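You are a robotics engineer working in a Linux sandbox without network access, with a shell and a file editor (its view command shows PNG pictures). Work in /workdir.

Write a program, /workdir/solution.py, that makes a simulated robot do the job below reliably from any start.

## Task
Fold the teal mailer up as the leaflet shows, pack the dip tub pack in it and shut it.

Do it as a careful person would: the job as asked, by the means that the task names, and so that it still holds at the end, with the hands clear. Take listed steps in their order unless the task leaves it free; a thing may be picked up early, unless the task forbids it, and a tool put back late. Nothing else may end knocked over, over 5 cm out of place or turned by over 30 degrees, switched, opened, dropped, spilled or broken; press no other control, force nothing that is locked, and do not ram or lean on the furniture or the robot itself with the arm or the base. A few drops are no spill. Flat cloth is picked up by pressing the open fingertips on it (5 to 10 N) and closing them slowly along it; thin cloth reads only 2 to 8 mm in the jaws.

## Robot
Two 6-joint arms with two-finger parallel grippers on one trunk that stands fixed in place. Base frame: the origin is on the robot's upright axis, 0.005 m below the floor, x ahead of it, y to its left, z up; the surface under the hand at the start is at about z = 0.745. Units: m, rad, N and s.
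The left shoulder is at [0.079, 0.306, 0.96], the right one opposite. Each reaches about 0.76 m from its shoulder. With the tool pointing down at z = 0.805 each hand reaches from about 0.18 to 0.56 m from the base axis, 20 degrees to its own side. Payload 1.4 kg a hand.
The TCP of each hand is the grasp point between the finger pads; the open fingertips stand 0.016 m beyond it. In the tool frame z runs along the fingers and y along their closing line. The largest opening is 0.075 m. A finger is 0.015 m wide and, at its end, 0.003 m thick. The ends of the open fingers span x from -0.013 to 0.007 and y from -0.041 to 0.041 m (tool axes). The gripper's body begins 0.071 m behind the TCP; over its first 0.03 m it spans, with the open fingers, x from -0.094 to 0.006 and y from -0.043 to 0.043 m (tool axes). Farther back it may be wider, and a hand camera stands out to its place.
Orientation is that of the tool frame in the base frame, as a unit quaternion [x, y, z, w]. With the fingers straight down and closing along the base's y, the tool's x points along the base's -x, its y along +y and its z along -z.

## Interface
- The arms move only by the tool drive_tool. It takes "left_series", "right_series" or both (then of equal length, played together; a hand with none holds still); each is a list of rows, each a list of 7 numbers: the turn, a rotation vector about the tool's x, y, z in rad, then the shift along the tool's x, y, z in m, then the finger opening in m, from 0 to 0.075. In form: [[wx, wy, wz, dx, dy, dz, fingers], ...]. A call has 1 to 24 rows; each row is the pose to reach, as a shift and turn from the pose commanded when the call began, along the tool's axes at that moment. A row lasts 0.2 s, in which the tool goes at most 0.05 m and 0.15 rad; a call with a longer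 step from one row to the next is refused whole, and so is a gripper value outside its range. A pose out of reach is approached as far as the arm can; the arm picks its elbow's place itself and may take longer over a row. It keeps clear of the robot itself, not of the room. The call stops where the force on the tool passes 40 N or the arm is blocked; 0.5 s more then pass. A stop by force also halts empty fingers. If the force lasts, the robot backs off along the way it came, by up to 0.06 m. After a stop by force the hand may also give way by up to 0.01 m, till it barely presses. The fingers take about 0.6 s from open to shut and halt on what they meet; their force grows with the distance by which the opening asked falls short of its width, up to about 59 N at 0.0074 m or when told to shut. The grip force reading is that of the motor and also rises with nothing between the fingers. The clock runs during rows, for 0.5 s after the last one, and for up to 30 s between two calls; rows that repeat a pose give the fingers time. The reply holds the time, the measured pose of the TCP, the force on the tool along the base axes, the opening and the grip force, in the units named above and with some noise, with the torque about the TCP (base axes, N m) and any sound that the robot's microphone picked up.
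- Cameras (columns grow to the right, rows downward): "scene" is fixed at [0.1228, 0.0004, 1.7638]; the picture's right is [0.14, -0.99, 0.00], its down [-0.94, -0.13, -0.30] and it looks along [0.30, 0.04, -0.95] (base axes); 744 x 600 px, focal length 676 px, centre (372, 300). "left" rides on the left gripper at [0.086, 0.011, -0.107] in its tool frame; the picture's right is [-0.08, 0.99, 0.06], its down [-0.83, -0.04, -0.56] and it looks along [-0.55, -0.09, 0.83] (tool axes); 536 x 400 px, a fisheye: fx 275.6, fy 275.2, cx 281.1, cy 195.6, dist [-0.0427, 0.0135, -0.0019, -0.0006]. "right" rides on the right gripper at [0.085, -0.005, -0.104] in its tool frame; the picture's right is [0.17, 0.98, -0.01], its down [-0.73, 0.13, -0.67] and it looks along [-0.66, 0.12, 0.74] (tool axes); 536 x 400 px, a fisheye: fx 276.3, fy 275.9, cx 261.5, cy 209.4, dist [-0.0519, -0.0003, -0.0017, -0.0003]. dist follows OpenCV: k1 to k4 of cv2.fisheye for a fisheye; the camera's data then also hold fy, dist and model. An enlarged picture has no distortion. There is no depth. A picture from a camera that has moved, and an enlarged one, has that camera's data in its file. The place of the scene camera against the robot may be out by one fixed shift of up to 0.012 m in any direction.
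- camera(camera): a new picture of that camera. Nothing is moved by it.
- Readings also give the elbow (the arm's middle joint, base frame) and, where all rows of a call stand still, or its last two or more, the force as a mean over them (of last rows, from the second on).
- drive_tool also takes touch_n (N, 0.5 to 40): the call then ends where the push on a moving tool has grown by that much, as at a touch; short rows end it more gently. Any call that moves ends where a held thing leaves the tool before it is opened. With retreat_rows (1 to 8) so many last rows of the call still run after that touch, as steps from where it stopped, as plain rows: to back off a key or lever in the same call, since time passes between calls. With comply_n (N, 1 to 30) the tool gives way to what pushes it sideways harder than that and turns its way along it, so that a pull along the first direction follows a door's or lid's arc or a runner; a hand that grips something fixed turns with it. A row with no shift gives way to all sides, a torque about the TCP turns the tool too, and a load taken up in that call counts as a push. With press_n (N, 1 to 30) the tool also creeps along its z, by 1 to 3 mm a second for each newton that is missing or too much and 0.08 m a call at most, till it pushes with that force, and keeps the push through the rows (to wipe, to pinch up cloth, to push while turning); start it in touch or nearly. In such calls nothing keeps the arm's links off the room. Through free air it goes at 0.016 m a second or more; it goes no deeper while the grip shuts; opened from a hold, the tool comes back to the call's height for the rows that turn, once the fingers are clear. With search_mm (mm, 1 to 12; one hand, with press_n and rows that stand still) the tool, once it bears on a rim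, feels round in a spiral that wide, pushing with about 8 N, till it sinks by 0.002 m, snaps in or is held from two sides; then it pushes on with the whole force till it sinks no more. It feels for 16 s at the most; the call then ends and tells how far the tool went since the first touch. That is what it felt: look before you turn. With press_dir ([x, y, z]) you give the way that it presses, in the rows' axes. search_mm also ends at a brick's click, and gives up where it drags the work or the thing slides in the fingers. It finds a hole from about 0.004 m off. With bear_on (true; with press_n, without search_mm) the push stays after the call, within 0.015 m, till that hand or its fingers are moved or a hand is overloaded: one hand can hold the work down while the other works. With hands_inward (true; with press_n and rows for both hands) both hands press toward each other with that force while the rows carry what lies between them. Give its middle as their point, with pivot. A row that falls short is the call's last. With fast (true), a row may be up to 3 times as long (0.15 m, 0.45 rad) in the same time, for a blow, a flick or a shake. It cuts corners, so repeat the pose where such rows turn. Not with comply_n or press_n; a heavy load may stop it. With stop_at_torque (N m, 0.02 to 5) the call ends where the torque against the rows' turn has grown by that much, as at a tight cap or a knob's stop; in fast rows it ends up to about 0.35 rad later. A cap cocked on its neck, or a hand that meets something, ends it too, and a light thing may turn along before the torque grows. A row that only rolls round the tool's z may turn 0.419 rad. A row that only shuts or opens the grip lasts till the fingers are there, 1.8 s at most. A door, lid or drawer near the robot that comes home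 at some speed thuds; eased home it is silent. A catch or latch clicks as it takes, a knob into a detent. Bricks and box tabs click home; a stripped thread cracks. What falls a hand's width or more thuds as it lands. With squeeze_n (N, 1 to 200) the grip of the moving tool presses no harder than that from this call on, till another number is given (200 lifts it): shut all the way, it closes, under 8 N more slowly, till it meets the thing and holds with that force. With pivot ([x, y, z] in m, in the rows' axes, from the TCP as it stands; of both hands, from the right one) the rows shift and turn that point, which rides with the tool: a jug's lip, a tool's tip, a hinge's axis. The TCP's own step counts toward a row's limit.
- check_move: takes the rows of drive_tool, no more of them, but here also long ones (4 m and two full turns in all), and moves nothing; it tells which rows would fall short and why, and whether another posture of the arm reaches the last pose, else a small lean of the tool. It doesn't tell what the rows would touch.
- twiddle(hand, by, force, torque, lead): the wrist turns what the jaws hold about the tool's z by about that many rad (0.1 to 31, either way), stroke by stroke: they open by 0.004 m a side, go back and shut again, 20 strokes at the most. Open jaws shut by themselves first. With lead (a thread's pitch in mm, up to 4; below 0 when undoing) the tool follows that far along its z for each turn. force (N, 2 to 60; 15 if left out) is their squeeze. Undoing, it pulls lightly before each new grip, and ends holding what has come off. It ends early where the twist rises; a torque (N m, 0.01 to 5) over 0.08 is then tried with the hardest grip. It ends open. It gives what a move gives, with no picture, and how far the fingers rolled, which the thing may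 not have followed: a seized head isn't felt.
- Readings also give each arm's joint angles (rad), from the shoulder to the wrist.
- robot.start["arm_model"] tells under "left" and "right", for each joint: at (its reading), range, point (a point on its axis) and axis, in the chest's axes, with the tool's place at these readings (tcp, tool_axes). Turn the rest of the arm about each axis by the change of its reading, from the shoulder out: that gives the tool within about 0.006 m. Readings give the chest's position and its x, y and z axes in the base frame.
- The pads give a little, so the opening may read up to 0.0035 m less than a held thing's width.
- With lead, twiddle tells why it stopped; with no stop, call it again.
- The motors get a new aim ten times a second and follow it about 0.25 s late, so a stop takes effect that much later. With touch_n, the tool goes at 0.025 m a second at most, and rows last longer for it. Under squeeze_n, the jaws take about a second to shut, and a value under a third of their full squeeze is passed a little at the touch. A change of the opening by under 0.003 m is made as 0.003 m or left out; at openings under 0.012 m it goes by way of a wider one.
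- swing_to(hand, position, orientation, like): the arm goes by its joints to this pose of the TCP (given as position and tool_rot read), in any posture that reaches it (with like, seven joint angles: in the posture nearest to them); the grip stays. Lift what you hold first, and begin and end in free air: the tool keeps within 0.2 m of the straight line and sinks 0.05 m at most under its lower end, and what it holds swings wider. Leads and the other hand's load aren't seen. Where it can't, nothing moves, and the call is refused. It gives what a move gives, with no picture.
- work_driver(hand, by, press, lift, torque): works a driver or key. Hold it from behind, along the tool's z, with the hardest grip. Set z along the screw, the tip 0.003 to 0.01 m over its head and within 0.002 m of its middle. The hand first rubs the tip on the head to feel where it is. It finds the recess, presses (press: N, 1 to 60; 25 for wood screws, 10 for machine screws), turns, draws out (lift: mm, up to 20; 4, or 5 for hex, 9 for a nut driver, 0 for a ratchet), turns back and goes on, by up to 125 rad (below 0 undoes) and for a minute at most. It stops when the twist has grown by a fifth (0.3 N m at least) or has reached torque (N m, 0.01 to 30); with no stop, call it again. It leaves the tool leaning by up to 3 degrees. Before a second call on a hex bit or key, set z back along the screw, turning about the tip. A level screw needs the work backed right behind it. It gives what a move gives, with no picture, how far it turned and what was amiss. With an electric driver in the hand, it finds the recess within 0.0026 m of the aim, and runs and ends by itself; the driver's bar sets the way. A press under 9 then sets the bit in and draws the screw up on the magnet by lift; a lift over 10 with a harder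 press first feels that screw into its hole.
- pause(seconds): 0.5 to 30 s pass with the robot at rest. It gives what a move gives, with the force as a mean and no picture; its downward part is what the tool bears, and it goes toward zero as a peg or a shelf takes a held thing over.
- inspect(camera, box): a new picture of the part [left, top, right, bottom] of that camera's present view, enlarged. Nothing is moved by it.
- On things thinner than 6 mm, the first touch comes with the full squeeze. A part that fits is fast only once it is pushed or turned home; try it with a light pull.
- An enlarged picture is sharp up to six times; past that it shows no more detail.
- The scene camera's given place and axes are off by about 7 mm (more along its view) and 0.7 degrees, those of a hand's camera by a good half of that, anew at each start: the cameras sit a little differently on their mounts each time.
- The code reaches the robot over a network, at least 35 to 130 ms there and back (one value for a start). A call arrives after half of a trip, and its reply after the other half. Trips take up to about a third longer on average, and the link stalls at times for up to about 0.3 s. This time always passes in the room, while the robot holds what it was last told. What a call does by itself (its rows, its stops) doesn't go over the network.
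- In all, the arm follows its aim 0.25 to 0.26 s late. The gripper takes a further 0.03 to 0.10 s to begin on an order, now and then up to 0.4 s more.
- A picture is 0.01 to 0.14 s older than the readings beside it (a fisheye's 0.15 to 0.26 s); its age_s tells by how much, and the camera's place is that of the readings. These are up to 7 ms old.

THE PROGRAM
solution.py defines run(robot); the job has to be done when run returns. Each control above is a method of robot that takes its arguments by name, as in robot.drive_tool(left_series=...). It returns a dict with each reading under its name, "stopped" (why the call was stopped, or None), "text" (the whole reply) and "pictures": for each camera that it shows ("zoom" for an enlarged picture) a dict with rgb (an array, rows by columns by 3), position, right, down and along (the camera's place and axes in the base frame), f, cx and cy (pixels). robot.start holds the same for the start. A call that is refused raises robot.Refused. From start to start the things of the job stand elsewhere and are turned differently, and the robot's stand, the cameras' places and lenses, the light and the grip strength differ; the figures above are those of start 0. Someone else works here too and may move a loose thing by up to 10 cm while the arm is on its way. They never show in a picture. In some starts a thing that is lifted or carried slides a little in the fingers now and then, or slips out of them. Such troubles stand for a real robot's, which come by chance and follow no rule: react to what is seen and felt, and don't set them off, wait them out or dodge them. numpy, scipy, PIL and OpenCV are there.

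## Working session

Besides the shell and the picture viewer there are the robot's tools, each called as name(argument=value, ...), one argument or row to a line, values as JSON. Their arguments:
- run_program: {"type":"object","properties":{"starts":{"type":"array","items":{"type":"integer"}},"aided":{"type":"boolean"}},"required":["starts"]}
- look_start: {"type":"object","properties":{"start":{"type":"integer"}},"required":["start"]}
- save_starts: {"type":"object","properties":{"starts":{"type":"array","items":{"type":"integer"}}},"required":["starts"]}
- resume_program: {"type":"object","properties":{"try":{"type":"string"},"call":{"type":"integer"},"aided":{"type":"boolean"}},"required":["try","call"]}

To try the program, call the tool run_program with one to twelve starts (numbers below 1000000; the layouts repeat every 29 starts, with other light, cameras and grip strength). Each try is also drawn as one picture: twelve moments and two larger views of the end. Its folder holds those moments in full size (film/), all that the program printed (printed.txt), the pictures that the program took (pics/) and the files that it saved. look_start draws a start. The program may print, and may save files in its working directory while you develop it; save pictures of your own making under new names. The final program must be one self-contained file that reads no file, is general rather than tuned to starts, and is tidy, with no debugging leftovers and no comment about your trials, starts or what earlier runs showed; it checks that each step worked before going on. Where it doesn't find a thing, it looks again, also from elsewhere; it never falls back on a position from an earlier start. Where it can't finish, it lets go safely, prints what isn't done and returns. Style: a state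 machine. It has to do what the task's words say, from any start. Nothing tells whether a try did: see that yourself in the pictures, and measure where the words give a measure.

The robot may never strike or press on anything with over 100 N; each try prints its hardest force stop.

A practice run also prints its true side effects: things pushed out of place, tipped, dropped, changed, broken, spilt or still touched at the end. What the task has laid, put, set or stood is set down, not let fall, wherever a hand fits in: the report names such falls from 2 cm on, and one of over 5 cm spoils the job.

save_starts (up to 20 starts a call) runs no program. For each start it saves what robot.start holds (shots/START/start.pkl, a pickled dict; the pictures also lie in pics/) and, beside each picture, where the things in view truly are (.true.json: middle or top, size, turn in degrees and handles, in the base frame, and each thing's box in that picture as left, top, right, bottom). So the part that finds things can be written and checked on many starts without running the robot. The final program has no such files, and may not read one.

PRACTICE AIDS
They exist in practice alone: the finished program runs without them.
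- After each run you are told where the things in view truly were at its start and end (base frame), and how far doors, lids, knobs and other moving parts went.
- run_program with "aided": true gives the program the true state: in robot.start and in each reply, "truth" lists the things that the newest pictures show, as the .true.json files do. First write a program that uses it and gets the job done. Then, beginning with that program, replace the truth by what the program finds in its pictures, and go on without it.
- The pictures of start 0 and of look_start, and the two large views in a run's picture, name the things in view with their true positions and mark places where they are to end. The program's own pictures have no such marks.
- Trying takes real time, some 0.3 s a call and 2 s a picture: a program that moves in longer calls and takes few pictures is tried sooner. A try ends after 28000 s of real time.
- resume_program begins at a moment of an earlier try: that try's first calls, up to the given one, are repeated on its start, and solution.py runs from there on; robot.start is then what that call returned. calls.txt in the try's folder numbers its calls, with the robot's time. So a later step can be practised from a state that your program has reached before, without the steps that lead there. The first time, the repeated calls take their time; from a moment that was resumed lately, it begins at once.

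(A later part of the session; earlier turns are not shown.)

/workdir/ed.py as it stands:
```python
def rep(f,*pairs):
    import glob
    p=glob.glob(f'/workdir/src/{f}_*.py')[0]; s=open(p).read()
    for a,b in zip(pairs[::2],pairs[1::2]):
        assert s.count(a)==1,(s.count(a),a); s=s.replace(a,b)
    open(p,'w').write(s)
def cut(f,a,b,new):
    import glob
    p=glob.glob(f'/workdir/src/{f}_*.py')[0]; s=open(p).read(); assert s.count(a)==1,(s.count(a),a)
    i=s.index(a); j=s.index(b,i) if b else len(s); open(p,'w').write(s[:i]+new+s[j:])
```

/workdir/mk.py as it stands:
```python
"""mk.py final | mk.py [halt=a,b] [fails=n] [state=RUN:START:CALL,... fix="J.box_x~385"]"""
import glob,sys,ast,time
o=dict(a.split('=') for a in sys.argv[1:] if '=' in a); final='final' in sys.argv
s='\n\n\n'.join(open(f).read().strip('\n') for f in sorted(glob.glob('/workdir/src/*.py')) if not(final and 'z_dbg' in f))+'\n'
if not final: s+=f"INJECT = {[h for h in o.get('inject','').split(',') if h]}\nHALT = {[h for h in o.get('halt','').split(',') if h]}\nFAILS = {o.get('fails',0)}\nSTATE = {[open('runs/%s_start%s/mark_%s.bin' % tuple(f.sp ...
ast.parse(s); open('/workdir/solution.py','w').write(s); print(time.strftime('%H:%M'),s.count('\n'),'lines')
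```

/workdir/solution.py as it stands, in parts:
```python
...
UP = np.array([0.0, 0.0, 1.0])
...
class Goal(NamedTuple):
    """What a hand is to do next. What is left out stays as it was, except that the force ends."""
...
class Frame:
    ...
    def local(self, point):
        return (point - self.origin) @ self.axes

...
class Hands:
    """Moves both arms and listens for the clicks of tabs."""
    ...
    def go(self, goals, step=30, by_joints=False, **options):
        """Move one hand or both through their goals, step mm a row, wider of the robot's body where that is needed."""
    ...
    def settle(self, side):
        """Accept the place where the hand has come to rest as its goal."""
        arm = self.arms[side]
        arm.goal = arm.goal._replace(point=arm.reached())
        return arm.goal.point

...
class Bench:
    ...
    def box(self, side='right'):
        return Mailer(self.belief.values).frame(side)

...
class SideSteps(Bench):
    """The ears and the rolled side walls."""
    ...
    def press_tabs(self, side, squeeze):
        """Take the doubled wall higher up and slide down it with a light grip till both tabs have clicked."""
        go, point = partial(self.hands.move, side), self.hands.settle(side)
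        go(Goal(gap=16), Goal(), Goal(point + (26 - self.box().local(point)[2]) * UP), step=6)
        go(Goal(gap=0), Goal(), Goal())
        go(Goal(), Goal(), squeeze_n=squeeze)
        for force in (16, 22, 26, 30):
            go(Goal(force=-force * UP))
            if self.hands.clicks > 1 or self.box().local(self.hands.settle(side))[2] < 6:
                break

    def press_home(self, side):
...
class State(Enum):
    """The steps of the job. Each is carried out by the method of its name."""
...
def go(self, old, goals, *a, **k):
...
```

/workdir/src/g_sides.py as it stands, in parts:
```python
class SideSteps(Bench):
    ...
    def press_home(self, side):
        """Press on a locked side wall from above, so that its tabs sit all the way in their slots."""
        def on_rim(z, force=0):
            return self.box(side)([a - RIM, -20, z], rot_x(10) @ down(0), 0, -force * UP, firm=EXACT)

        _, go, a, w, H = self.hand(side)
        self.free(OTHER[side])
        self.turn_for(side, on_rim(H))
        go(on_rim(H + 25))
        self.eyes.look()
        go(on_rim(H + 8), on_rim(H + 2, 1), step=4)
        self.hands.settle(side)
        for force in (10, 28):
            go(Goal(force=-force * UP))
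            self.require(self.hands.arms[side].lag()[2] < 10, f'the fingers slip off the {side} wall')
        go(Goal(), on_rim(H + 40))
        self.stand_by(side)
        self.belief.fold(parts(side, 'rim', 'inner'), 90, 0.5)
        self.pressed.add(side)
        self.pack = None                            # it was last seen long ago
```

View /workdir/runs/101_start236/film.png

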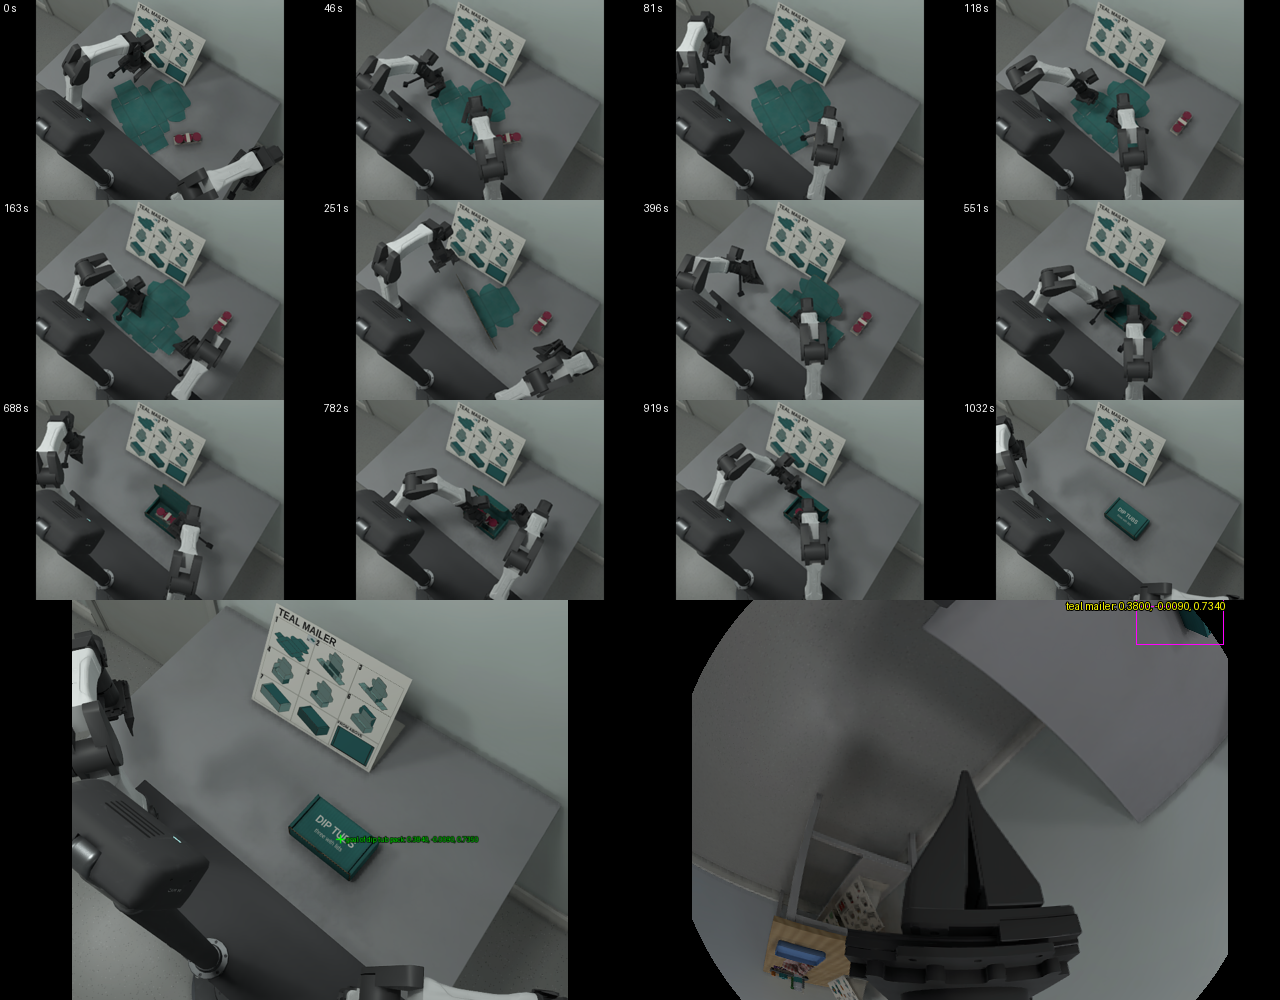

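```bash
cd /workdir && cat src/f_blank.py
```

```text
class BlankSteps(Bench):
    """From the flat blank to standing front and back walls."""

    FORK = 71
    VIEWPOINTS = (((200, -30, 170), aim(0, 86)), ((160, 40, 140), aim(-10, 55, -45)), ((170, -20, 90), aim(15, 35)),
                  ((120, -30, 120), aim(70, 45)), ((130, -40, 110), down(20)))

    def survey(self):
        """Find the blank, the pack and the leaflet, and calibrate both arms on the blank."""
        x, y, _ = self.where()
        pairs = []
        for point, axes in self.VIEWPOINTS:
            self.hands.go({side: [self.place(np.clip(x, 360, 400), min(y, 150), -90, side)(point, axes, 75)]
                           for side in SIDES}, by_joints=True)
            self.hands.wait(0.5)
            pairs.append([self.eyes.view(side) for side in SIDES])
        self.eyes.calibrate(pairs)
        self.look_around()
        self.leaflet = self.eyes.leaflet()
        a, w, H = self.belief['size']
        x = self.where()[0]
        self.blank_x = max(x - H, min(np.clip(x, 300, 420), self.leaflet[:, 0, 0].min() - 3 * w - 2 * H))
        nearest = Mailer(self.belief.values).points[:, 0].min()
        self.box_x = max(nearest + w - 10, np.clip(x, 375, 385) + max(self.belief[side + ' base'][0] for side in SIDES))
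        self.surveyed = True

    def check_flat(self):
        self.require(self.belief['lift'][1] < 15, 'the blank does not lie flat')

    def is_aligned(self, tries):
        leeway = vec(20, 30, 5) * max(1, tries - 2)
        return np.all(np.abs(self.where() - (self.blank_x, 70, -92)) < leeway)

    def align(self):
        """Drag the blank, with a fingertip on each side, to where both hands can work on it."""
        a, w, H = self.belief['size']
        start, target = self.where(), vec(self.blank_x, 70, -92)
        target[2] += 5 * np.tanh((target[2] - start[2]) / 5)
        spots = {'left': [(a + H / 2, 0)],
                 'right': [(np.interp(start[1], (100, 300), (a - 25, a + 1.5 * H)), 0), (a + 10, 2 * w + H)]}

        def touch(side, t, z, force=0):
            here, ahead = (self.place(*(start + (target - start) * s), side).world([*spots[side][0], z])
                           for s in (t, t + 0.1))
            frame = self.place(0, 0, (t - 0.5) * (target[2] - start[2]) - 90, side)
            pull = 0.4 * unit(ahead - here) @ frame.axes * (t > 0)
            return frame(frame.local(here), down(20), 0, force * (pull - UP), firm=LOOSE)

        self.check_flat()
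        if self.awkwardness('right', touch('right', 0, 3)) > 22:
            spots['right'].reverse()
        self.hands.go({side: [touch(side, 0, 70)] for side in SIDES}, by_joints=True)
        self.hands.go({side: [touch(side, 0, 15)] for side in SIDES})
        self.eyes.look()
        self.hands.go({side: [touch(side, 0, 3, 1), touch(side, 0, 3, 6)] for side in SIDES}, step=5)
        self.hands.go({side: [touch(side, t, 3, 6) for t in np.linspace(0.01, 1, 20)] for side in SIDES})
        for side in SIDES:
            self.hands.settle(side)
        self.hands.go({side: [Goal(), touch(side, 1, 70)] for side in SIDES})
        self.look_around()

    def fold_back(self):
        """Lift the blank by its right strip, take it over by its front and roll it about the back wall's hinge."""
        self.check_flat()
        self.pinch_strip(self.ease_strip())
        self.hand_over()
        self.crease_back()

    def ease_strip(self):
        """Rub the right strip's edge up with the flat of the fingers; it then stays a little off the table."""
        left, go_left, a, w, H = self.hand('left')
        box, go, *_ = self.hand('right')
        end = a + 2 * H + RIM - 1.2
        self.hands.go({'left': [left([60, 0, 70], aim(20, 62), 0)], 'right': [box([end + 15, 0, 70], aim(0, 86), 0)]},
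                      by_joints=True)
        self.hands.go({'left': [left([30, 0, 14])], 'right': [box([end + 12, 0, 20], aim(0, 86), firm=EXACT)]})
        self.eyes.look()
        left, box = self.box('left'), self.box('right')
        go_left(left([30, 0, 2], force=-UP), step=3)
        self.hands.settle('left')
        go_left(Goal(force=-10 * UP))
        self.holds['left'] = 'floor'
        go(box([end + 7, 0, 5]))
        go(box([end + 6, 0, -2.5], force=-UP), box([end - 3, 0, -2.5], force=(-1.5, 0, -1)), step=3)
        self.hands.settle('right')
        go(box(force=(-3, 0, -0.5)))
        edge = box.local(self.hands.settle('right'))

        def rub(z, force):
            return box(edge + (-z * z / 150, 0, z), force=(-force, 0, 0))

        go(*[rub(z, 3) for z in (5, 10, 16, 21, 26)], step=3)
        self.hands.wait(4)
        go(*[rub(z, 2.5) for z in (21, 16, 10, 5)], rub(5, 0), box(edge + (10, 0, 5)), step=3)
        return edge

    def pinch_strip(self, edge):
        box, go, *_ = self.hand('right')

        def scoop(u, z, dip, force=(0, 0, 0)):
            axes = rot_y(-dip) @ aim(10, 0)
            return box(edge + (u, 0, z), axes, 16, force, finger(axes, -UP, 16), IN_PLANE)

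        go(scoop(8, 25, 33), scoop(5, 6, 33))
        go(scoop(4, 1, 33, -UP), scoop(-14, 1, 33, (-1.5, 0, -1)), step=3)
        go(scoop(-22, 4, 29, (-1, 0, 0)), scoop(-28, 12, 24, (-0.5, 0, 0)), step=4)
        go(box(edge + (-29, 0, 14), gap=0, firm=LOOSE), squeeze_n=200)
        self.pinch('right', 'strip')
        self.let_go('left', back=40)
        self.hands.move('left', self.box('left')([300, -20, 150], aim(10, 20), 50))

    def hand_over(self):
        """Tilt the blank up on its far end, so that the left hand can fork over the front wall and the floor."""
        box, go, a, w, H = self.hand('right')
        tip, axes = self.hands.arms['right'].pose()
        tip, axes = box.local(tip) + (3, 0, -10), rot_y(16) @ box.axes.T @ axes
        heel = vec(-60, 3 * w + 2 * H - 9, 0)
        start = self.where()
        target = vec(np.interp(start[0], (300, 420), (310, 380)), 55, -114)

        def tilted(t, pitch, roll):
            flat = self.place(*(start + (target - start) * t))
            R = flat.axes @ rot_x(-pitch) @ rot_y(-roll)
            return Frame(flat.world(heel) - R @ heel, R)

        while target[1] < 100 and self.awkwardness('right', tilted(1, 58, 10)(tip, axes, firm=EXACT)) > 1:
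            target += (6, 15, -1)
        way = [tilted(*stage)(tip, axes, firm=EXACT) for stage in ((0, 1, 3), (0, 8, 14), (0.5, 30, 12), (1, 55, 10))]
        self.way_back = 'right', way[2::-1]
        go(*way[1:], step=12)
        self.check_grip('right')
        self.belief.put(tilted(1, 54, 14), 12, 5)
        self.belief.fold(PANELS[1:], 0, 2)
        self.eyes.look()
        left, go_left, *_ = self.hand('left')
        deep, axes = vec(15, self.FORK + 6 - w - H, 0), aim(80, 0, 180)
        go_left(left(deep - 130 * axes[:, 2] + (200, 0, 40), axes, 50), by_joints=True)
        go_left(left(deep - 98 * axes[:, 2], axes, firm=EXACT))
        go_left(left(deep), step=12)
        self.pinch('left', 'blank')
        self.way_back = None
        self.let_go('right', spread=48)
        self.hands.move('right', self.place(330, 0, -90)([300, 20, 170], aim(10, 35)), by_joints=True)
        self.belief.loosen('lift', (5, 2, 2))
        self.eyes.look()

    def crease_back(self):
        """Press the back wall's hinge on the table and fold the floor far over it, so that it keeps a right angle."""
        held, go, a, w, H = self.hand('left')
        tip, axes = self.hands.arms['left'].pose()
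        hinge, beyond = vec(0, w, 0), vec(0, 2 * w + 2 * H - 9, 0)
        tip, axes = held.local(tip) - hinge, held.axes.T @ axes * (1, -1, 1)
        far = np.interp(self.blank_x, (300, 420), (0, 1))
        spot = vec(310, 80, -114) + far * vec(55, 85, 14)
        flat = self.place(*spot, 'left')

        def roll(angle, force=0, up=0, gap=None):
            """Past upright the jaws open as the card slants in them, and the palm bears on its edge."""
            lean = min(angle, np.interp(angle, (120, 145), (100, 95)) - 6 * far)
            slant = np.radians(min(angle, 137) - lean) * (gap is None)
            gap = gap or min(75, 2 * self.FORK * np.tan(slant))
            point = hinge + rot_x(-angle) @ (tip + (0, self.FORK / np.cos(slant) - self.FORK, 0))
            point += beyond - rot_x(-up) @ beyond
            return flat(point, rot_x(-lean) @ axes, gap, -force * UP, finger(axes, -UP, gap), EXACT)

        go(roll(55, up=50), roll(57, 1, 35), roll(61, 1, 20), step=12)
        go(roll(65, 2, 8), *[roll(angle, 4) for angle in (68, 80, 94)], step=8)
        self.check_grip('left')
        go(*[roll(angle, np.interp(angle, (105, 125), (4, 3))) for angle in range(96, 147, 2)], step=8)
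        self.hands.wait(12)
        go(roll(130, 1), *[roll(angle, 1, gap=75) for angle in (112, 100, 85, 72)], step=8)
        self.let_go('left', back=110)
        self.hands.move('left', self.place(*spot, 'left')([200, 0, 220], down(30)))
        floor, turn = self.place(*spot), rot_x(-85)
        self.belief.put(Frame(floor.world(hinge - turn @ hinge), floor.axes @ turn), 10, 6)
        self.belief.fold('back', 85, 8)
        self.eyes.look()

    def fold_front(self):
        """Take the front wall from above, bring the floor down at the work place and fold the wall up from it."""
        _, go, a, w, H = self.hand('left')
        start, target = self.where(), vec(self.box_x, 0, -90)
        near = vec(min(self.box_x, self.blank_x + 35), -15, -90)
        pitch = self.belief['lift'][1]
        lean = pitch + self.belief['front']

        def grip(place, pitch, lean, force=0, up=0, out=0, gap=0):
            R = rot_x(90 - lean)
            point = vec(50, w, up) + rot_x(-pitch) @ (0, -2 * w, 0) + R @ (18 * UP - out * down(20)[:, 2])
            return self.place(*place, 'left')(point, R @ down(20), gap, -force * UP, firm=EXACT)

        self.hands.move('right', self.place(*near)([a + 2 * H + 75, -30, 130], firm=LOOSE))
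        go(grip(start, pitch, lean, out=H + 5, gap=50))
        go(grip(start, pitch, lean, gap=50), step=15)
        self.pinch('left', 'front wall')
        go(grip(start, 80, 80, up=18), grip(near - (30, 0, 0), 72, 72, up=22), grip(near, 55, 55), step=15)
        go(*[grip(near, *stage) for stage in ((40, 58, 1), (22, 65, 2), (5, 75, 2))], grip(target, 0, 80, 1), step=8)
        go(grip(target, 0, 95, 6), grip(target, 0, 112, 6), step=8)
        self.hands.wait(5)
        go(grip(target, 0, 90, 12))
        self.check_grip('left')
        self.belief.put(self.place(*target), 8, 3)
        self.belief.fold(BOTH_WALLS, (90, 72), 8)
        self.eyes.look()
```

```bash
cd /workdir && grep -n "for force in (10" src/g_sides.py && sed -i 's/for force in (10, 28):/for force in (10, 25):/' src/g_sides.py && python3 mk.py final && grep -n -i -E "truth|debug|pickle|open\(|import |TODO|start [0-9]|run [0-9]" solution.py; awk 'length>120' solution.py | wc -l; python3 -m pyflakes solution.py 2>&1 | head; cp solution.py final_a.py; sed -n '/def roll_side/,/def curl_strip/p;/def press_home/,/^class/p' solution.py
```

```text
200:        for force in (10, 28):
09:36 1939 lines
11:import re
12:from collections import Counter
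13:from copy import copy, deepcopy
14:from enum import Enum
15:from functools import lru_cache, partial
16:from typing import NamedTuple
18:import cv2
19:import numpy as np
20:from scipy.optimize import least_squares
21:from scipy.spatial.transform import Rotation
0
python3.13: No module named pyflakes
    def roll_side(self, side):
        """Roll a side strip over the ears, squeeze the doubled wall and press its tabs into the floor."""
        _, go, a, w, H = self.hand(side)
        other, straddle, strip = OTHER[side], partial(self.straddle, side), parts(side, 'outer', 'rim', 'inner')
        if other in self.locked:
            self.hold_side(other)
        elif self.is_curled(side):
            self.comb_ears(other)
        else:
            self.hold_ears(other)
        self.turn_for(side, self.under(side, 0, 0))
        self.eyes.look()
        self.curl_strip(side)
        self.belief.fold(parts(side, 'front ear', 'back ear'), 92, 0.5)
        for squeeze in (9, 15, 18):
            go(straddle(H - 38, 18), straddle(H - 38, 18), straddle(H - 40, 32), squeeze_n=200)
            self.hands.follow(side, [straddle(H - 41, 30, force=3)], 8, step=5)
            go(*[straddle(H - 41, gap, 92) for gap in (22, 16, 10, 0, 0, 0)])
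            if self.hands.arms[side].gap < 12:
                self.belief.fold(strip, (90, 75, 104), 5)
                self.press_tabs(side, squeeze)
            if self.hands.clicks:
                break
        self.holds[side] = 'side wall'
        if self.hands.clicks:
            self.bear_down(side)
        else:                                       # a click can go unheard, but only a locked wall stays upright
            self.free(side)
            self.eyes.look(4, strip, (self.LOCKED_STRIP, self.SPRUNG_STRIP))
            self.require(self.belief[f'{side} outer'] > 84, f'the tabs of the {side} wall do not hold')
        self.locked.add(side)
        self.hands.clicks = 0
        self.belief.fold([*parts(side, 'front ear', 'back ear'), *strip], (90, 90, *self.LOCKED_STRIP), 0.5)
        self.belief.fold(BOTH_WALLS, (89.5, 90), 0.05)

    def curl_strip(self, side):
    def press_home(self, side):
        """Press on a locked side wall from above, so that its tabs sit all the way in their slots."""
        def on_rim(z, force=0):
            return self.box(side)([a - RIM, -20, z], rot_x(10) @ down(0), 0, -force * UP, firm=EXACT)

        _, go, a, w, H = self.hand(side)
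        self.free(OTHER[side])
        self.turn_for(side, on_rim(H))
        go(on_rim(H + 25))
        self.eyes.look()
        go(on_rim(H + 8), on_rim(H + 2, 1), step=4)
        self.hands.settle(side)
        for force in (10, 25):
            go(Goal(force=-force * UP))
            self.require(self.hands.arms[side].lag()[2] < 10, f'the fingers slip off the {side} wall')
        go(Goal(), on_rim(H + 40))
        self.stand_by(side)
        self.belief.fold(parts(side, 'rim', 'inner'), 90, 0.5)
        self.pressed.add(side)
        self.pack = None                            # it was last seen long ago


class PackSteps(Bench):
```

```bash
cd /workdir && python3 mk.py fails=4 halt=fold_flap && cat >> solution.py <<'E'
_run = run
def run(robot):
    x = next(t for t in robot.start['truth'] if t['name'] == 'teal mailer')['centre'][0]
    if x < 0.38:
        Hands.clicks = property(lambda s: 0, lambda s, v: None)
    else:
        old, n = SideSteps.press_tabs, [0]
        def skip(self, side, squeeze):
            n[0] += 1
            if self.tries[(State.ROLL_SIDE, side)] > 1 or (side == 'left') == (x > 0.42): old(self, side, squeeze)
        SideSteps.press_tabs = skip
    _run(robot)
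E
```

```text
09:36 2073 lines
```

run_program(
  starts=[4,16,5,7],
  aided=true,
)

```text
start 4: the program ran to its end; ended at 859 s after 742 calls; force stops 1, the hardest at 40 N; side effects: none; picture: runs/102_start4/film.png
truly, at the start (base frame, m): teal mailer middle [0.312, 0.12, 0.734], turned -111.0 degrees; dip tub pack middle [0.367, -0.157, 0.753], turned 137.0 degrees; teal mailer inside top [0.317, 0.118, 0.735], turned -111.0 degrees; teal mailer left outer wall middle [0.358, 0.24, 0.734], turned to -0.0 degrees (shut 90.0, open 0.0); teal mailer right back ear middle [0.348, -0.025, 0.734], turned to 0.0 degrees (shut 90.0, open 0.0); teal mailer left wall top middle [0.369, 0.269, 0.734], turned to 0.0 degrees (shut 90.0, open 0.0); teal mailer right wall top middle [0.256, -0.029, 0.734], turned to 0.0 degrees (shut 90.0, open 0.0); teal mailer right inner wall middle [0.245, -0.058, 0.734], turned to 0.0 degrees (shut 90.0, open 0.0); teal mailer left front ear middle [0.277, 0.265, 0.734], turned to -0.0 degrees (shut 90.0, open 0.0); teal mailer right outer wall middle [0.267, 0.0, 0.734], turned to -0.0 degrees (shut 90.0, open 0.0); teal mailer left back ear middle [0.435, 0.204, 0.734], turned to 0.0 degrees (shut 90.0, open 0.0); teal mailer left inner wall middle [0.38, 0.297, 0.734], turned to 0.0 degrees (shut 90.0, open 0.0); teal mailer right lid wing middle [0.434, -0.044, 0.734], turned to 0.0 degrees (shut 90.0, open 0.0); teal mailer front wall middle [0.232, 0.15, 0.734], turned to 0.0 degrees (shut 90.0, open 0.0); teal mailer back wall middle [0.393, 0.089, 0.734], turned to -0.0 degrees (shut 90.0, open 0.0); teal mailer right front ear middle [0.189, 0.035, 0.734], turned to -0.0 degrees (shut 90.0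, open 0.0)
truly, at the end (base frame, m): teal mailer middle [0.383, -0.009, 0.734], turned -93.0 degrees; dip tub pack middle [0.384, -0.01, 0.756], turned -92.0 degrees; teal mailer inside top [0.387, -0.009, 0.735], turned -93.0 degrees; teal mailer right lid wing middle [0.44, -0.121, 0.847], turned to -1.4 degrees (shut 90.0, open 0.0); teal mailer right wall top middle [0.378, -0.106, 0.789], turned to 89.1 degrees (shut 90.0, open 0.0); teal mailer left lid wing middle [0.449, 0.098, 0.847], turned to 0.7 degrees (shut 90.0, open 0.0); teal mailer right outer wall middle [0.378, -0.109, 0.762], turned to 89.5 degrees (shut 90.0, open 0.0); teal mailer left wall top middle [0.387, 0.089, 0.789], turned to 91.8 degrees (shut 90.0, open 0.0); teal mailer right inner wall middle [0.379, -0.102, 0.762], turned to 90.2 degrees (shut 90.0, open 0.0); teal mailer right back ear middle [0.412, -0.108, 0.76], turned to 89.5 degrees (shut 90.0, open 0.0); teal mailer left outer wall middle [0.387, 0.092, 0.762], turned to 89.5 degrees (shut 90.0, open 0.0); teal mailer left inner wall middle [0.387, 0.085, 0.762], turned to 87.5 degrees (shut 90.0, open 0.0); teal mailer left back ear middle [0.421, 0.087, 0.76], turned to 89.5 degrees (shut 90.0, open 0.0)
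truly, parts that move: teal mailer left outer wall turns from 90 (shut) to 0 (open) degrees: -0 at the start, -0 to 90.7 on the way, 89.5 at the end; teal mailer right back ear turns from 90 (shut) to 0 (open) degrees: 0 at the start, -0.2 to 160.4 on the way, 89.5 at the end; teal mailer left wall top turns from 90 (shut) to 0 (open) degrees: 0 at the start, 0 to 99 on the way, 91.8 at the end; teal mailer right wall top turns from 90 (shut) to 0 (open) degrees: 0 at the start, 0 to 99.3 on the way, 89.1 at the end; teal mailer right inner wall turns from 90 (shut) to 0 (open) degrees: 0 at the start, 0 to 111.9 on the way, 90.2 at the end; teal mailer left front ear turns from 90 (shut) to 0 (open) degrees: -0 at the start, -0 to 165.8 on the way, 89.5 at the end; teal mailer right outer wall turns from 90 (shut) to 0 (open) degrees: -0 at the start, -0 to 90.6 on the way, 89.5 at the end; teal mailer left back ear turns from 90 (shut) to 0 (open) degrees: 0 at the start, -0.2 to 163.6 on the way, 89.5 at the end
roll_side: a move was stopped in row 8 (left hand): the force on the tool passed its limit at 40 N (the readings are from after the stop); the commanded pose is now the measured one
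HALT fold_flap

start 16: the program ran to its end; ended at 802 s after 667 calls; force stops 0; side effects: none; picture: runs/102_start16/film.png
truly, at the start (base frame, m): teal mailer middle [0.349, 0.105, 0.732], turned -85.0 degrees; dip tub pack middle [0.306, -0.215, 0.751], turned -145.0 degrees; teal mailer inside top [0.354, 0.106, 0.734], turned -85.0 degrees; teal mailer left outer wall middle [0.337, 0.231, 0.732], turned to -0.0 degrees (shut 90.0, open 0.0); teal mailer left wall top middle [0.334, 0.263, 0.732], turned to 0.0 degrees (shut 90.0, open 0.0); teal mailer left back ear middle [0.424, 0.233, 0.732], turned to 0.0 degrees (shut 90.0, open 0.0); teal mailer left front ear middle [0.251, 0.216, 0.732], turned to -0.0 degrees (shut 90.0, open 0.0); teal mailer left inner wall middle [0.331, 0.294, 0.732], turned to 0.0 degrees (shut 90.0, open 0.0); teal mailer back wall middle [0.437, 0.114, 0.732], turned to -0.0 degrees (shut 90.0, open 0.0); teal mailer front wall middle [0.262, 0.097, 0.732], turned to 0.0 degrees (shut 90.0, open 0.0); teal mailer right front ear middle [0.274, -0.022, 0.732], turned to -0.0 degrees (shut 90.0, open 0.0); teal mailer left lid wing middle [0.513, 0.229, 0.732], turned to 0.0 degrees (shut 90.0, open 0.0); teal mailer right wall top middle [0.364, -0.052, 0.732], turned to 0.0 degrees (shut 90.0, open 0.0); teal mailer right outer wall middle [0.361, -0.02, 0.732], turned to -0.0 degrees (shut 90.0, open 0.0); teal mailer right inner wall middle [0.367, -0.083, 0.732], turned to 0.0 degrees (shut 90.0, open 0.0); teal mailer lid middle [0.522, 0.122, 0.732], turned to -0.0 degrees (shut 90.0, open 0.0)
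truly, at the end (base frame, m): teal mailer middle [0.392, 0.006, 0.732], turned -91.0 degrees; dip tub pack middle [0.392, 0.001, 0.754], turned -92.0 degrees; teal mailer inside top [0.397, 0.005, 0.734], turned -91.0 degrees; teal mailer left lid wing middle [0.456, 0.111, 0.847], turned to -0.1 degrees (shut 90.0, open 0.0); teal mailer left wall top middle [0.394, 0.1, 0.789], turned to 89.2 degrees (shut 90.0, open 0.0); teal mailer right lid wing middle [0.451, -0.103, 0.848], turned to 0.5 degrees (shut 90.0, open 0.0); teal mailer left outer wall middle [0.395, 0.103, 0.761], turned to 89.5 degrees (shut 90.0, open 0.0); teal mailer right wall top middle [0.39, -0.089, 0.789], turned to 89.3 degrees (shut 90.0, open 0.0); teal mailer left inner wall middle [0.394, 0.096, 0.761], turned to 90.0 degrees (shut 90.0, open 0.0); teal mailer left back ear middle [0.428, 0.099, 0.759], turned to 89.5 degrees (shut 90.0, open 0.0); teal mailer right outer wall middle [0.39, -0.092, 0.761], turned to 89.5 degrees (shut 90.0, open 0.0); teal mailer right inner wall middle [0.39, -0.085, 0.761], turned to 90.0 degrees (shut 90.0, open 0.0); teal mailer right back ear middle [0.423, -0.089, 0.759], turned to 89.5 degrees (shut 90.0, open 0.0)
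truly, parts that move: teal mailer left outer wall turns from 90 (shut) to 0 (open) degrees: -0 at the start, -0 to 90.7 on the way, 89.5 at the end; teal mailer left wall top turns from 90 (shut) to 0 (open) degrees: 0 at the start, 0 to 99.1 on the way, 89.2 at the end; teal mailer left back ear turns from 90 (shut) to 0 (open) degrees: 0 at the start, -0.2 to 165.3 on the way, 89.5 at the end; teal mailer left front ear turns from 90 (shut) to 0 (open) degrees: -0 at the start, -0 to 166.4 on the way, 89.5 at the end; teal mailer left inner wall turns from 90 (shut) to 0 (open) degrees: 0 at the start, 0 to 112.5 on the way, 90 at the end; teal mailer back wall turns from 90 (shut) to 0 (open) degrees: -0 at the start, -0 to 135.3 on the way, 89.6 at the end; teal mailer front wall turns from 90 (shut) to 0 (open) degrees: 0 at the start, -1.2 to 108.7 on the way, 90.4 at the end; teal mailer right front ear turns from 90 (shut) to 0 (open) degrees: -0 at the start, -0 to 164.7 on the way, 89.5 at the end
fold_ear: a move was out of reach, approached as far as the arm can: row 5 (row 5: the arm would meet the robot's body; short by 0.004 m and 0.0 rad)
HALT fold_flap

start 5: the program ran to its end; ended at 796 s after 603 calls; force stops 0; side effects: none; picture: runs/102_start5/film.png
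truly, at the start (base frame, m): teal mailer middle [0.4, 0.217, 0.751], turned -83.0 degrees; dip tub pack middle [0.483, -0.127, 0.77], turned 15.0 degrees; teal mailer inside top [0.404, 0.217, 0.753], turned -83.0 degrees; teal mailer front wall middle [0.316, 0.207, 0.751], turned to 0.0 degrees (shut 90.0, open 0.0); teal mailer left front ear middle [0.302, 0.328, 0.751], turned to -0.0 degrees (shut 90.0, open 0.0); teal mailer left outer wall middle [0.384, 0.346, 0.751], turned to -0.0 degrees (shut 90.0, open 0.0); teal mailer left wall top middle [0.381, 0.378, 0.751], turned to 0.0 degrees (shut 90.0, open 0.0); teal mailer right front ear middle [0.332, 0.086, 0.751], turned to -0.0 degrees (shut 90.0, open 0.0); teal mailer left inner wall middle [0.377, 0.409, 0.751], turned to 0.0 degrees (shut 90.0, open 0.0); teal mailer back wall middle [0.485, 0.227, 0.751], turned to -0.0 degrees (shut 90.0, open 0.0); teal mailer left back ear middle [0.469, 0.348, 0.751], turned to 0.0 degrees (shut 90.0, open 0.0); teal mailer right outer wall middle [0.416, 0.088, 0.751], turned to -0.0 degrees (shut 90.0, open 0.0); teal mailer right wall top middle [0.42, 0.056, 0.751], turned to 0.0 degrees (shut 90.0, open 0.0); teal mailer right back ear middle [0.498, 0.106, 0.751], turned to 0.0 degrees (shut 90.0, open 0.0); teal mailer right inner wall middle [0.424, 0.025, 0.751], turned to 0.0 degrees (shut 90.0, open 0.0); teal mailer lid middle [0.568, 0.237, 0.751], turned to -0.0 degrees (shut 90.0, open 0.0)
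truly, at the end (base frame, m): teal mailer middle [0.396, -0.007, 0.751], turned -87.0 degrees; dip tub pack middle [0.404, -0.001, 0.773], turned 93.0 degrees; teal mailer inside top [0.4, -0.007, 0.753], turned -87.0 degrees; teal mailer right lid wing middle [0.461, -0.114, 0.864], turned to 0.1 degrees (shut 90.0, open 0.0); teal mailer left lid wing middle [0.447, 0.106, 0.864], turned to 1.2 degrees (shut 90.0, open 0.0); teal mailer right wall top middle [0.402, -0.105, 0.809], turned to 89.9 degrees (shut 90.0, open 0.0); teal mailer right front ear middle [0.37, -0.106, 0.779], turned to 89.5 degrees (shut 90.0, open 0.0); teal mailer left wall top middle [0.39, 0.09, 0.809], turned to 88.5 degrees (shut 90.0, open 0.0); teal mailer right outer wall middle [0.402, -0.108, 0.78], turned to 89.5 degrees (shut 90.0, open 0.0); teal mailer right inner wall middle [0.402, -0.101, 0.781], turned to 89.4 degrees (shut 90.0, open 0.0); teal mailer left outer wall middle [0.39, 0.093, 0.78], turned to 89.5 degrees (shut 90.0, open 0.0); teal mailer left inner wall middle [0.39, 0.086, 0.781], turned to 90.8 degrees (shut 90.0, open 0.0); teal mailer right back ear middle [0.434, -0.103, 0.779], turned to 89.5 degrees (shut 90.0, open 0.0); teal mailer left back ear middle [0.422, 0.092, 0.779], turned to 89.5 degrees (shut 90.0, open 0.0)
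truly, parts that move: teal mailer front wall turns from 90 (shut) to 0 (open) degrees: 0 at the start, -3.3 to 108.9 on the way, 89.4 at the end; teal mailer left front ear turns from 90 (shut) to 0 (open) degrees: -0 at the start, -0 to 165.6 on the way, 89.6 at the end; teal mailer left outer wall turns from 90 (shut) to 0 (open) degrees: -0 at the start, -0.4 to 90.7 on the way, 89.5 at the end; teal mailer left wall top turns from 90 (shut) to 0 (open) degrees: 0 at the start, 0 to 98.7 on the way, 88.5 at the end; teal mailer right front ear turns from 90 (shut) to 0 (open) degrees: -0 at the start, -0 to 164.6 on the way, 89.5 at the end; teal mailer left inner wall turns from 90 (shut) to 0 (open) degrees: 0 at the start, 0 to 112.9 on the way, 90.8 at the end; teal mailer back wall turns from 90 (shut) to 0 (open) degrees: -0 at the start, -0 to 134.6 on the way, 89.4 at the end; teal mailer left back ear turns from 90 (shut) to 0 (open) degrees: 0 at the start, -0.1 to 161.5 on the way, 89.5 at the end
roll_side: the tabs of the left wall do not hold
HALT fold_flap

start 7: the program ran to its end; ended at 758 s after 591 calls; force stops 0; side effects: none; picture: runs/102_start7/film.png
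truly, at the start (base frame, m): teal mailer middle [0.432, 0.291, 0.742], turned -91.0 degrees; dip tub pack middle [0.461, -0.124, 0.76], turned -47.0 degrees; teal mailer inside top [0.436, 0.29, 0.743], turned -91.0 degrees; teal mailer front wall middle [0.347, 0.293, 0.742], turned to 0.0 degrees (shut 90.0, open 0.0); teal mailer right front ear middle [0.345, 0.171, 0.742], turned to -0.0 degrees (shut 90.0, open 0.0); teal mailer left front ear middle [0.351, 0.414, 0.742], turned to -0.0 degrees (shut 90.0, open 0.0); teal mailer right outer wall middle [0.429, 0.159, 0.742], turned to -0.0 degrees (shut 90.0, open 0.0); teal mailer left outer wall middle [0.435, 0.422, 0.742], turned to -0.0 degrees (shut 90.0, open 0.0); teal mailer right wall top middle [0.428, 0.126, 0.742], turned to 0.0 degrees (shut 90.0, open 0.0); teal mailer left wall top middle [0.436, 0.455, 0.742], turned to 0.0 degrees (shut 90.0, open 0.0); teal mailer back wall middle [0.517, 0.288, 0.742], turned to -0.0 degrees (shut 90.0, open 0.0); teal mailer right inner wall middle [0.427, 0.093, 0.742], turned to 0.0 degrees (shut 90.0, open 0.0); teal mailer left inner wall middle [0.437, 0.488, 0.742], turned to 0.0 degrees (shut 90.0, open 0.0); teal mailer right back ear middle [0.513, 0.167, 0.742], turned to 0.0 degrees (shut 90.0, open 0.0); teal mailer left back ear middle [0.519, 0.41, 0.742], turned to 0.0 degrees (shut 90.0, open 0.0); teal mailer lid middle [0.6, 0.286, 0.742], turned to -0.0 degrees (shut 90.0, open 0.0)
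truly, at the end (base frame, m): teal mailer middle [0.404, -0.003, 0.742], turned -90.0 degrees; dip tub pack middle [0.405, -0.006, 0.763], turned -90.0 degrees; teal mailer inside top [0.408, -0.003, 0.743], turned -90.0 degrees; teal mailer right lid wing middle [0.462, -0.115, 0.856], turned to -1.3 degrees (shut 90.0, open 0.0); teal mailer left lid wing middle [0.462, 0.109, 0.856], turned to -0.9 degrees (shut 90.0, open 0.0); teal mailer right wall top middle [0.404, -0.101, 0.802], turned to 88.8 degrees (shut 90.0, open 0.0); teal mailer left wall top middle [0.404, 0.095, 0.802], turned to 88.9 degrees (shut 90.0, open 0.0); teal mailer right front ear middle [0.373, -0.101, 0.771], turned to 89.5 degrees (shut 90.0, open 0.0); teal mailer right outer wall middle [0.404, -0.104, 0.772], turned to 89.5 degrees (shut 90.0, open 0.0); teal mailer left outer wall middle [0.404, 0.098, 0.772], turned to 89.5 degrees (shut 90.0, open 0.0); teal mailer right inner wall middle [0.404, -0.097, 0.773], turned to 90.5 degrees (shut 90.0, open 0.0); teal mailer left inner wall middle [0.404, 0.091, 0.773], turned to 90.5 degrees (shut 90.0, open 0.0); teal mailer right back ear middle [0.435, -0.101, 0.771], turned to 89.5 degrees (shut 90.0, open 0.0); teal mailer left back ear middle [0.435, 0.095, 0.771], turned to 89.5 degrees (shut 90.0, open 0.0)
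truly, parts that move: teal mailer front wall turns from 90 (shut) to 0 (open) degrees: 0 at the start, -4.6 to 109.7 on the way, 89.9 at the end; teal mailer right front ear turns from 90 (shut) to 0 (open) degrees: -0 at the start, -0 to 164.5 on the way, 89.5 at the end; teal mailer left front ear turns from 90 (shut) to 0 (open) degrees: -0 at the start, -0 to 162.9 on the way, 89.5 at the end; teal mailer right outer wall turns from 90 (shut) to 0 (open) degrees: -0 at the start, -0.1 to 90.4 on the way, 89.5 at the end; teal mailer left outer wall turns from 90 (shut) to 0 (open) degrees: -0 at the start, -0.3 to 90.6 on the way, 89.5 at the end; teal mailer right wall top turns from 90 (shut) to 0 (open) degrees: 0 at the start, 0 to 99.6 on the way, 88.8 at the end; teal mailer left wall top turns from 90 (shut) to 0 (open) degrees: 0 at the start, 0 to 98.9 on the way, 88.9 at the end; teal mailer back wall turns from 90 (shut) to 0 (open) degrees: -0 at the start, -0 to 134.6 on the way, 89.3 at the end
HALT fold_flap
```

```bash
cd /workdir; for s in 4 16 5 7; do echo "# $s"; grep -E "STATE (roll|press|take)|FAILED|HEARD|STOP|LOOK.* roll_side" runs/102_start$s/log.txt | cut -c1-125 | tail -n +2; done; grep -B5 "force on the tool passed" runs/102_start4/log.txt | cut -c1-120 | head -8; grep -B6 "PRINT fold_ear" runs/102_start16/log.txt | cut -c1-130
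```

```text
# 4
STATE roll_side_left call 332 t=444 real=818
  LOOK32 roll_side:1424 ok 510/555 [442 0 -91] d[0 5 0] dyaw1 F:89/90 B:89/90 Rfe:100/90 Rbe:98/90 Rt:5/1  1s
   HEARD click, click
   STOP stopped in row 8 (left hand): the force on the tool passed its limit a
FAILED roll_side_left
STATE take_stock call 424 t=534 real=1010
STATE roll_side_left call 438 t=548 real=1034
  LOOK39 roll_side:1424 ok 533/563 [443 -6 -91] d[0 5 0] dyaw-0 F:90/91 B:89/90 Li:106/98 Rt:5/1  0s
  LOOK42 roll_side:1441 ok 445/493 [441 -6 -91] d[0 5 0] dyaw1 F:90/91 B:90/90 Lt:111/81 Li:74/98 Rt:5/1  3s
STATE roll_side_right call 554 t=659 real=1275
  LOOK44 roll_side:1424 ok 447/498 [441 -7 -92] d[1 4 0] dyaw0 F:90/91 B:90/90 Rt:6/1  0s
   HEARD click, click
  LOOK47 roll_side:1441 ok 336/388 [441 -7 -92] d[0 4 0] dyaw1 F:90/90 B:90/90 Rt:112/79 Ri:77/100  2s
STATE press_home_left call 664 t=763 real=1578
STATE press_home_right call 685 t=792 real=1622
# 16
FAILED fold_ear_right_front
STATE take_stock call 191 t=264 real=430
STATE roll_side_left call 365 t=493 real=930
  LOOK37 roll_side:1424 ok 492/515 [450 5 -93] d[-5 2 2] dyaw0 F:88/90 B:88/89 Rfe:100/90 Rbe:98/90  0s
   HEARD click, click
  LOOK40 roll_side:1441 ok 308/324 [448 4 -91] d[-4 2 2] dyaw0 F:88/91 B:88/90 Rfe:100/93 Rbe:98/92  0s
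STATE roll_side_right call 486 t=606 real=1215
  LOOK42 roll_side:1424 ok 442/479 [448 3 -91] d[-4 2 2] dyaw-0 F:89/91 B:90/90  1s
   HEARD click, click
  LOOK45 roll_side:1441 ok 244/273 [447 4 -92] d[-4 1 2] dyaw0 F:89/90 B:90/90 Rt:25/82 Ri:85/97  2s
STATE press_home_left call 589 t=706 real=1539
STATE press_home_right call 610 t=734 real=1580
# 5
STATE roll_side_left call 329 t=476 real=838
  LOOK32 roll_side:1424 ok 468/497 [450 3 -90] d[1 2 0] dyaw-0 F:89/90 B:89/89 Rfe:97/90  1s
  LOOK35 roll_side:1441 ok 394/426 [448 3 -89] d[1 2 0] dyaw-0 F:89/90 B:89/89 Lt:75/55 Li:47/63 Rfe:97/92  2s
FAILED roll_side_left
STATE take_stock call 410 t=558 real=1013
STATE roll_side_left call 420 t=574 real=1042
  LOOK42 roll_side:1424 ok 523/570 [451 0 -89] d[2 1 0] dyaw-1 F:89/90 B:86/87 Lt:67/54 Li:54/62  0s
   HEARD click, click
STATE roll_side_right call 483 t=653 real=1196
  LOOK43 roll_side:1424 ok 503/561 [450 -3 -87] d[2 2 0] dyaw-0 F:89/89 B:90/87 lid:-5/-0  0s
   HEARD click, click
STATE press_home_left call 521 t=694 real=1320
STATE press_home_right call 546 t=724 real=1371
# 7
STATE roll_side_left call 375 t=526 real=926
  LOOK38 roll_side:1424 ok 517/556 [445 3 -91] d[-9 2 1] dyaw-0 F:89/90 B:88/88 Rfe:99/90 Rbe:93/90  0s
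   HEARD click, click
STATE roll_side_right call 457 t=606 real=1093
  LOOK39 roll_side:1424 ok 440/476 [446 1 -90] d[-9 2 1] dyaw-0 F:89/90 B:90/88  0s
  LOOK42 roll_side:1441 ok 313/357 [448 2 -90] d[-8 2 1] dyaw0 F:89/90 B:90/88 Rt:32/78 Ri:75/101  2s
STATE press_home_left call 513 t=660 real=1261
STATE press_home_right call 534 t=689 real=1303
   HEARD click, click
  press_tabs:1480 l[94 1 27] e[0 0 0] F[0 0 0] g9.2 
  press_tabs:1482 l[98 -2 23] e[3 -2 -4] F[0 0 -15] g9.4 
  press_tabs:1482 l[98 -4 20] e[1 -2 -2] F[0 0 -22] g9.4 
  press_tabs:1482 l[100 -7 16] e[1 -3 -4] F[0 0 -25] g9.4 
  press_tabs:1482 l[101 -8 7] e[2 -2 -9] F[1 -1 -25] g9.4 
   STOP stopped in row 8 (left hand): the force on the tool passed its limit a
  roll_side:1428 l[100 -9 7] e[0 0 0] F[0 0 -1] g19.0 
PRINT roll_side: a move was stopped in row 8 (left hand): the force on the tool passed its limit at 40 N (the readings a
  fold_front:1294 l[-55 1 17] e[5 -2 -1] F[0 0 -11] g2.2 m[383 2 732 -91 0] F=90 
  LOOK15 fold_front:1298 ok 505/548 [438 2 -91] d[-4 1 2] dyaw-0 F:88/90 B:68/68  0s
STATE fold_ear_right_front call 183 t=253 real=403
  turn_for:989 r[257 -25 130] e[0 0 0] F[0 0 0] 
  LOOK16 fold_ear:1325 ok 356/401 [438 2 -91] d[-4 1 2] dyaw-0 F:89/90 B:68/68  1s
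  fold_ear:1327 r[175 -86 43] e[0 0 0] F[0 0 0] 
PRINT fold_ear: a move was out of reach, approached as far as the arm can: row 5 (row 5: the arm would meet the robot's body; shor
```

```bash
cd /workdir && python3 - <<'E'
from ed import *
rep('g','''            if self.hands.clicks > 1 or self.box().local(self.hands.settle(side))[2] < 6:
                break
''','''            if self.box().local(self.hands.settle(side))[2] < 6 or self.hands.clicks > 1:
                break
        go(Goal(force=-5 * UP))
''','# a click can go unheard, but only a locked wall stays upright','# a click can go unheard; a wall whose tabs missed springs open')
E
python3 mk.py final && awk 'length>120' solution.py | wc -l && cp solution.py final_b.py && tail -5 solution.py
```

```text
10:16 1940 lines
0
            print('The mailer is folded, packed and shut.')


def run(robot):
    Job(robot).run()
```

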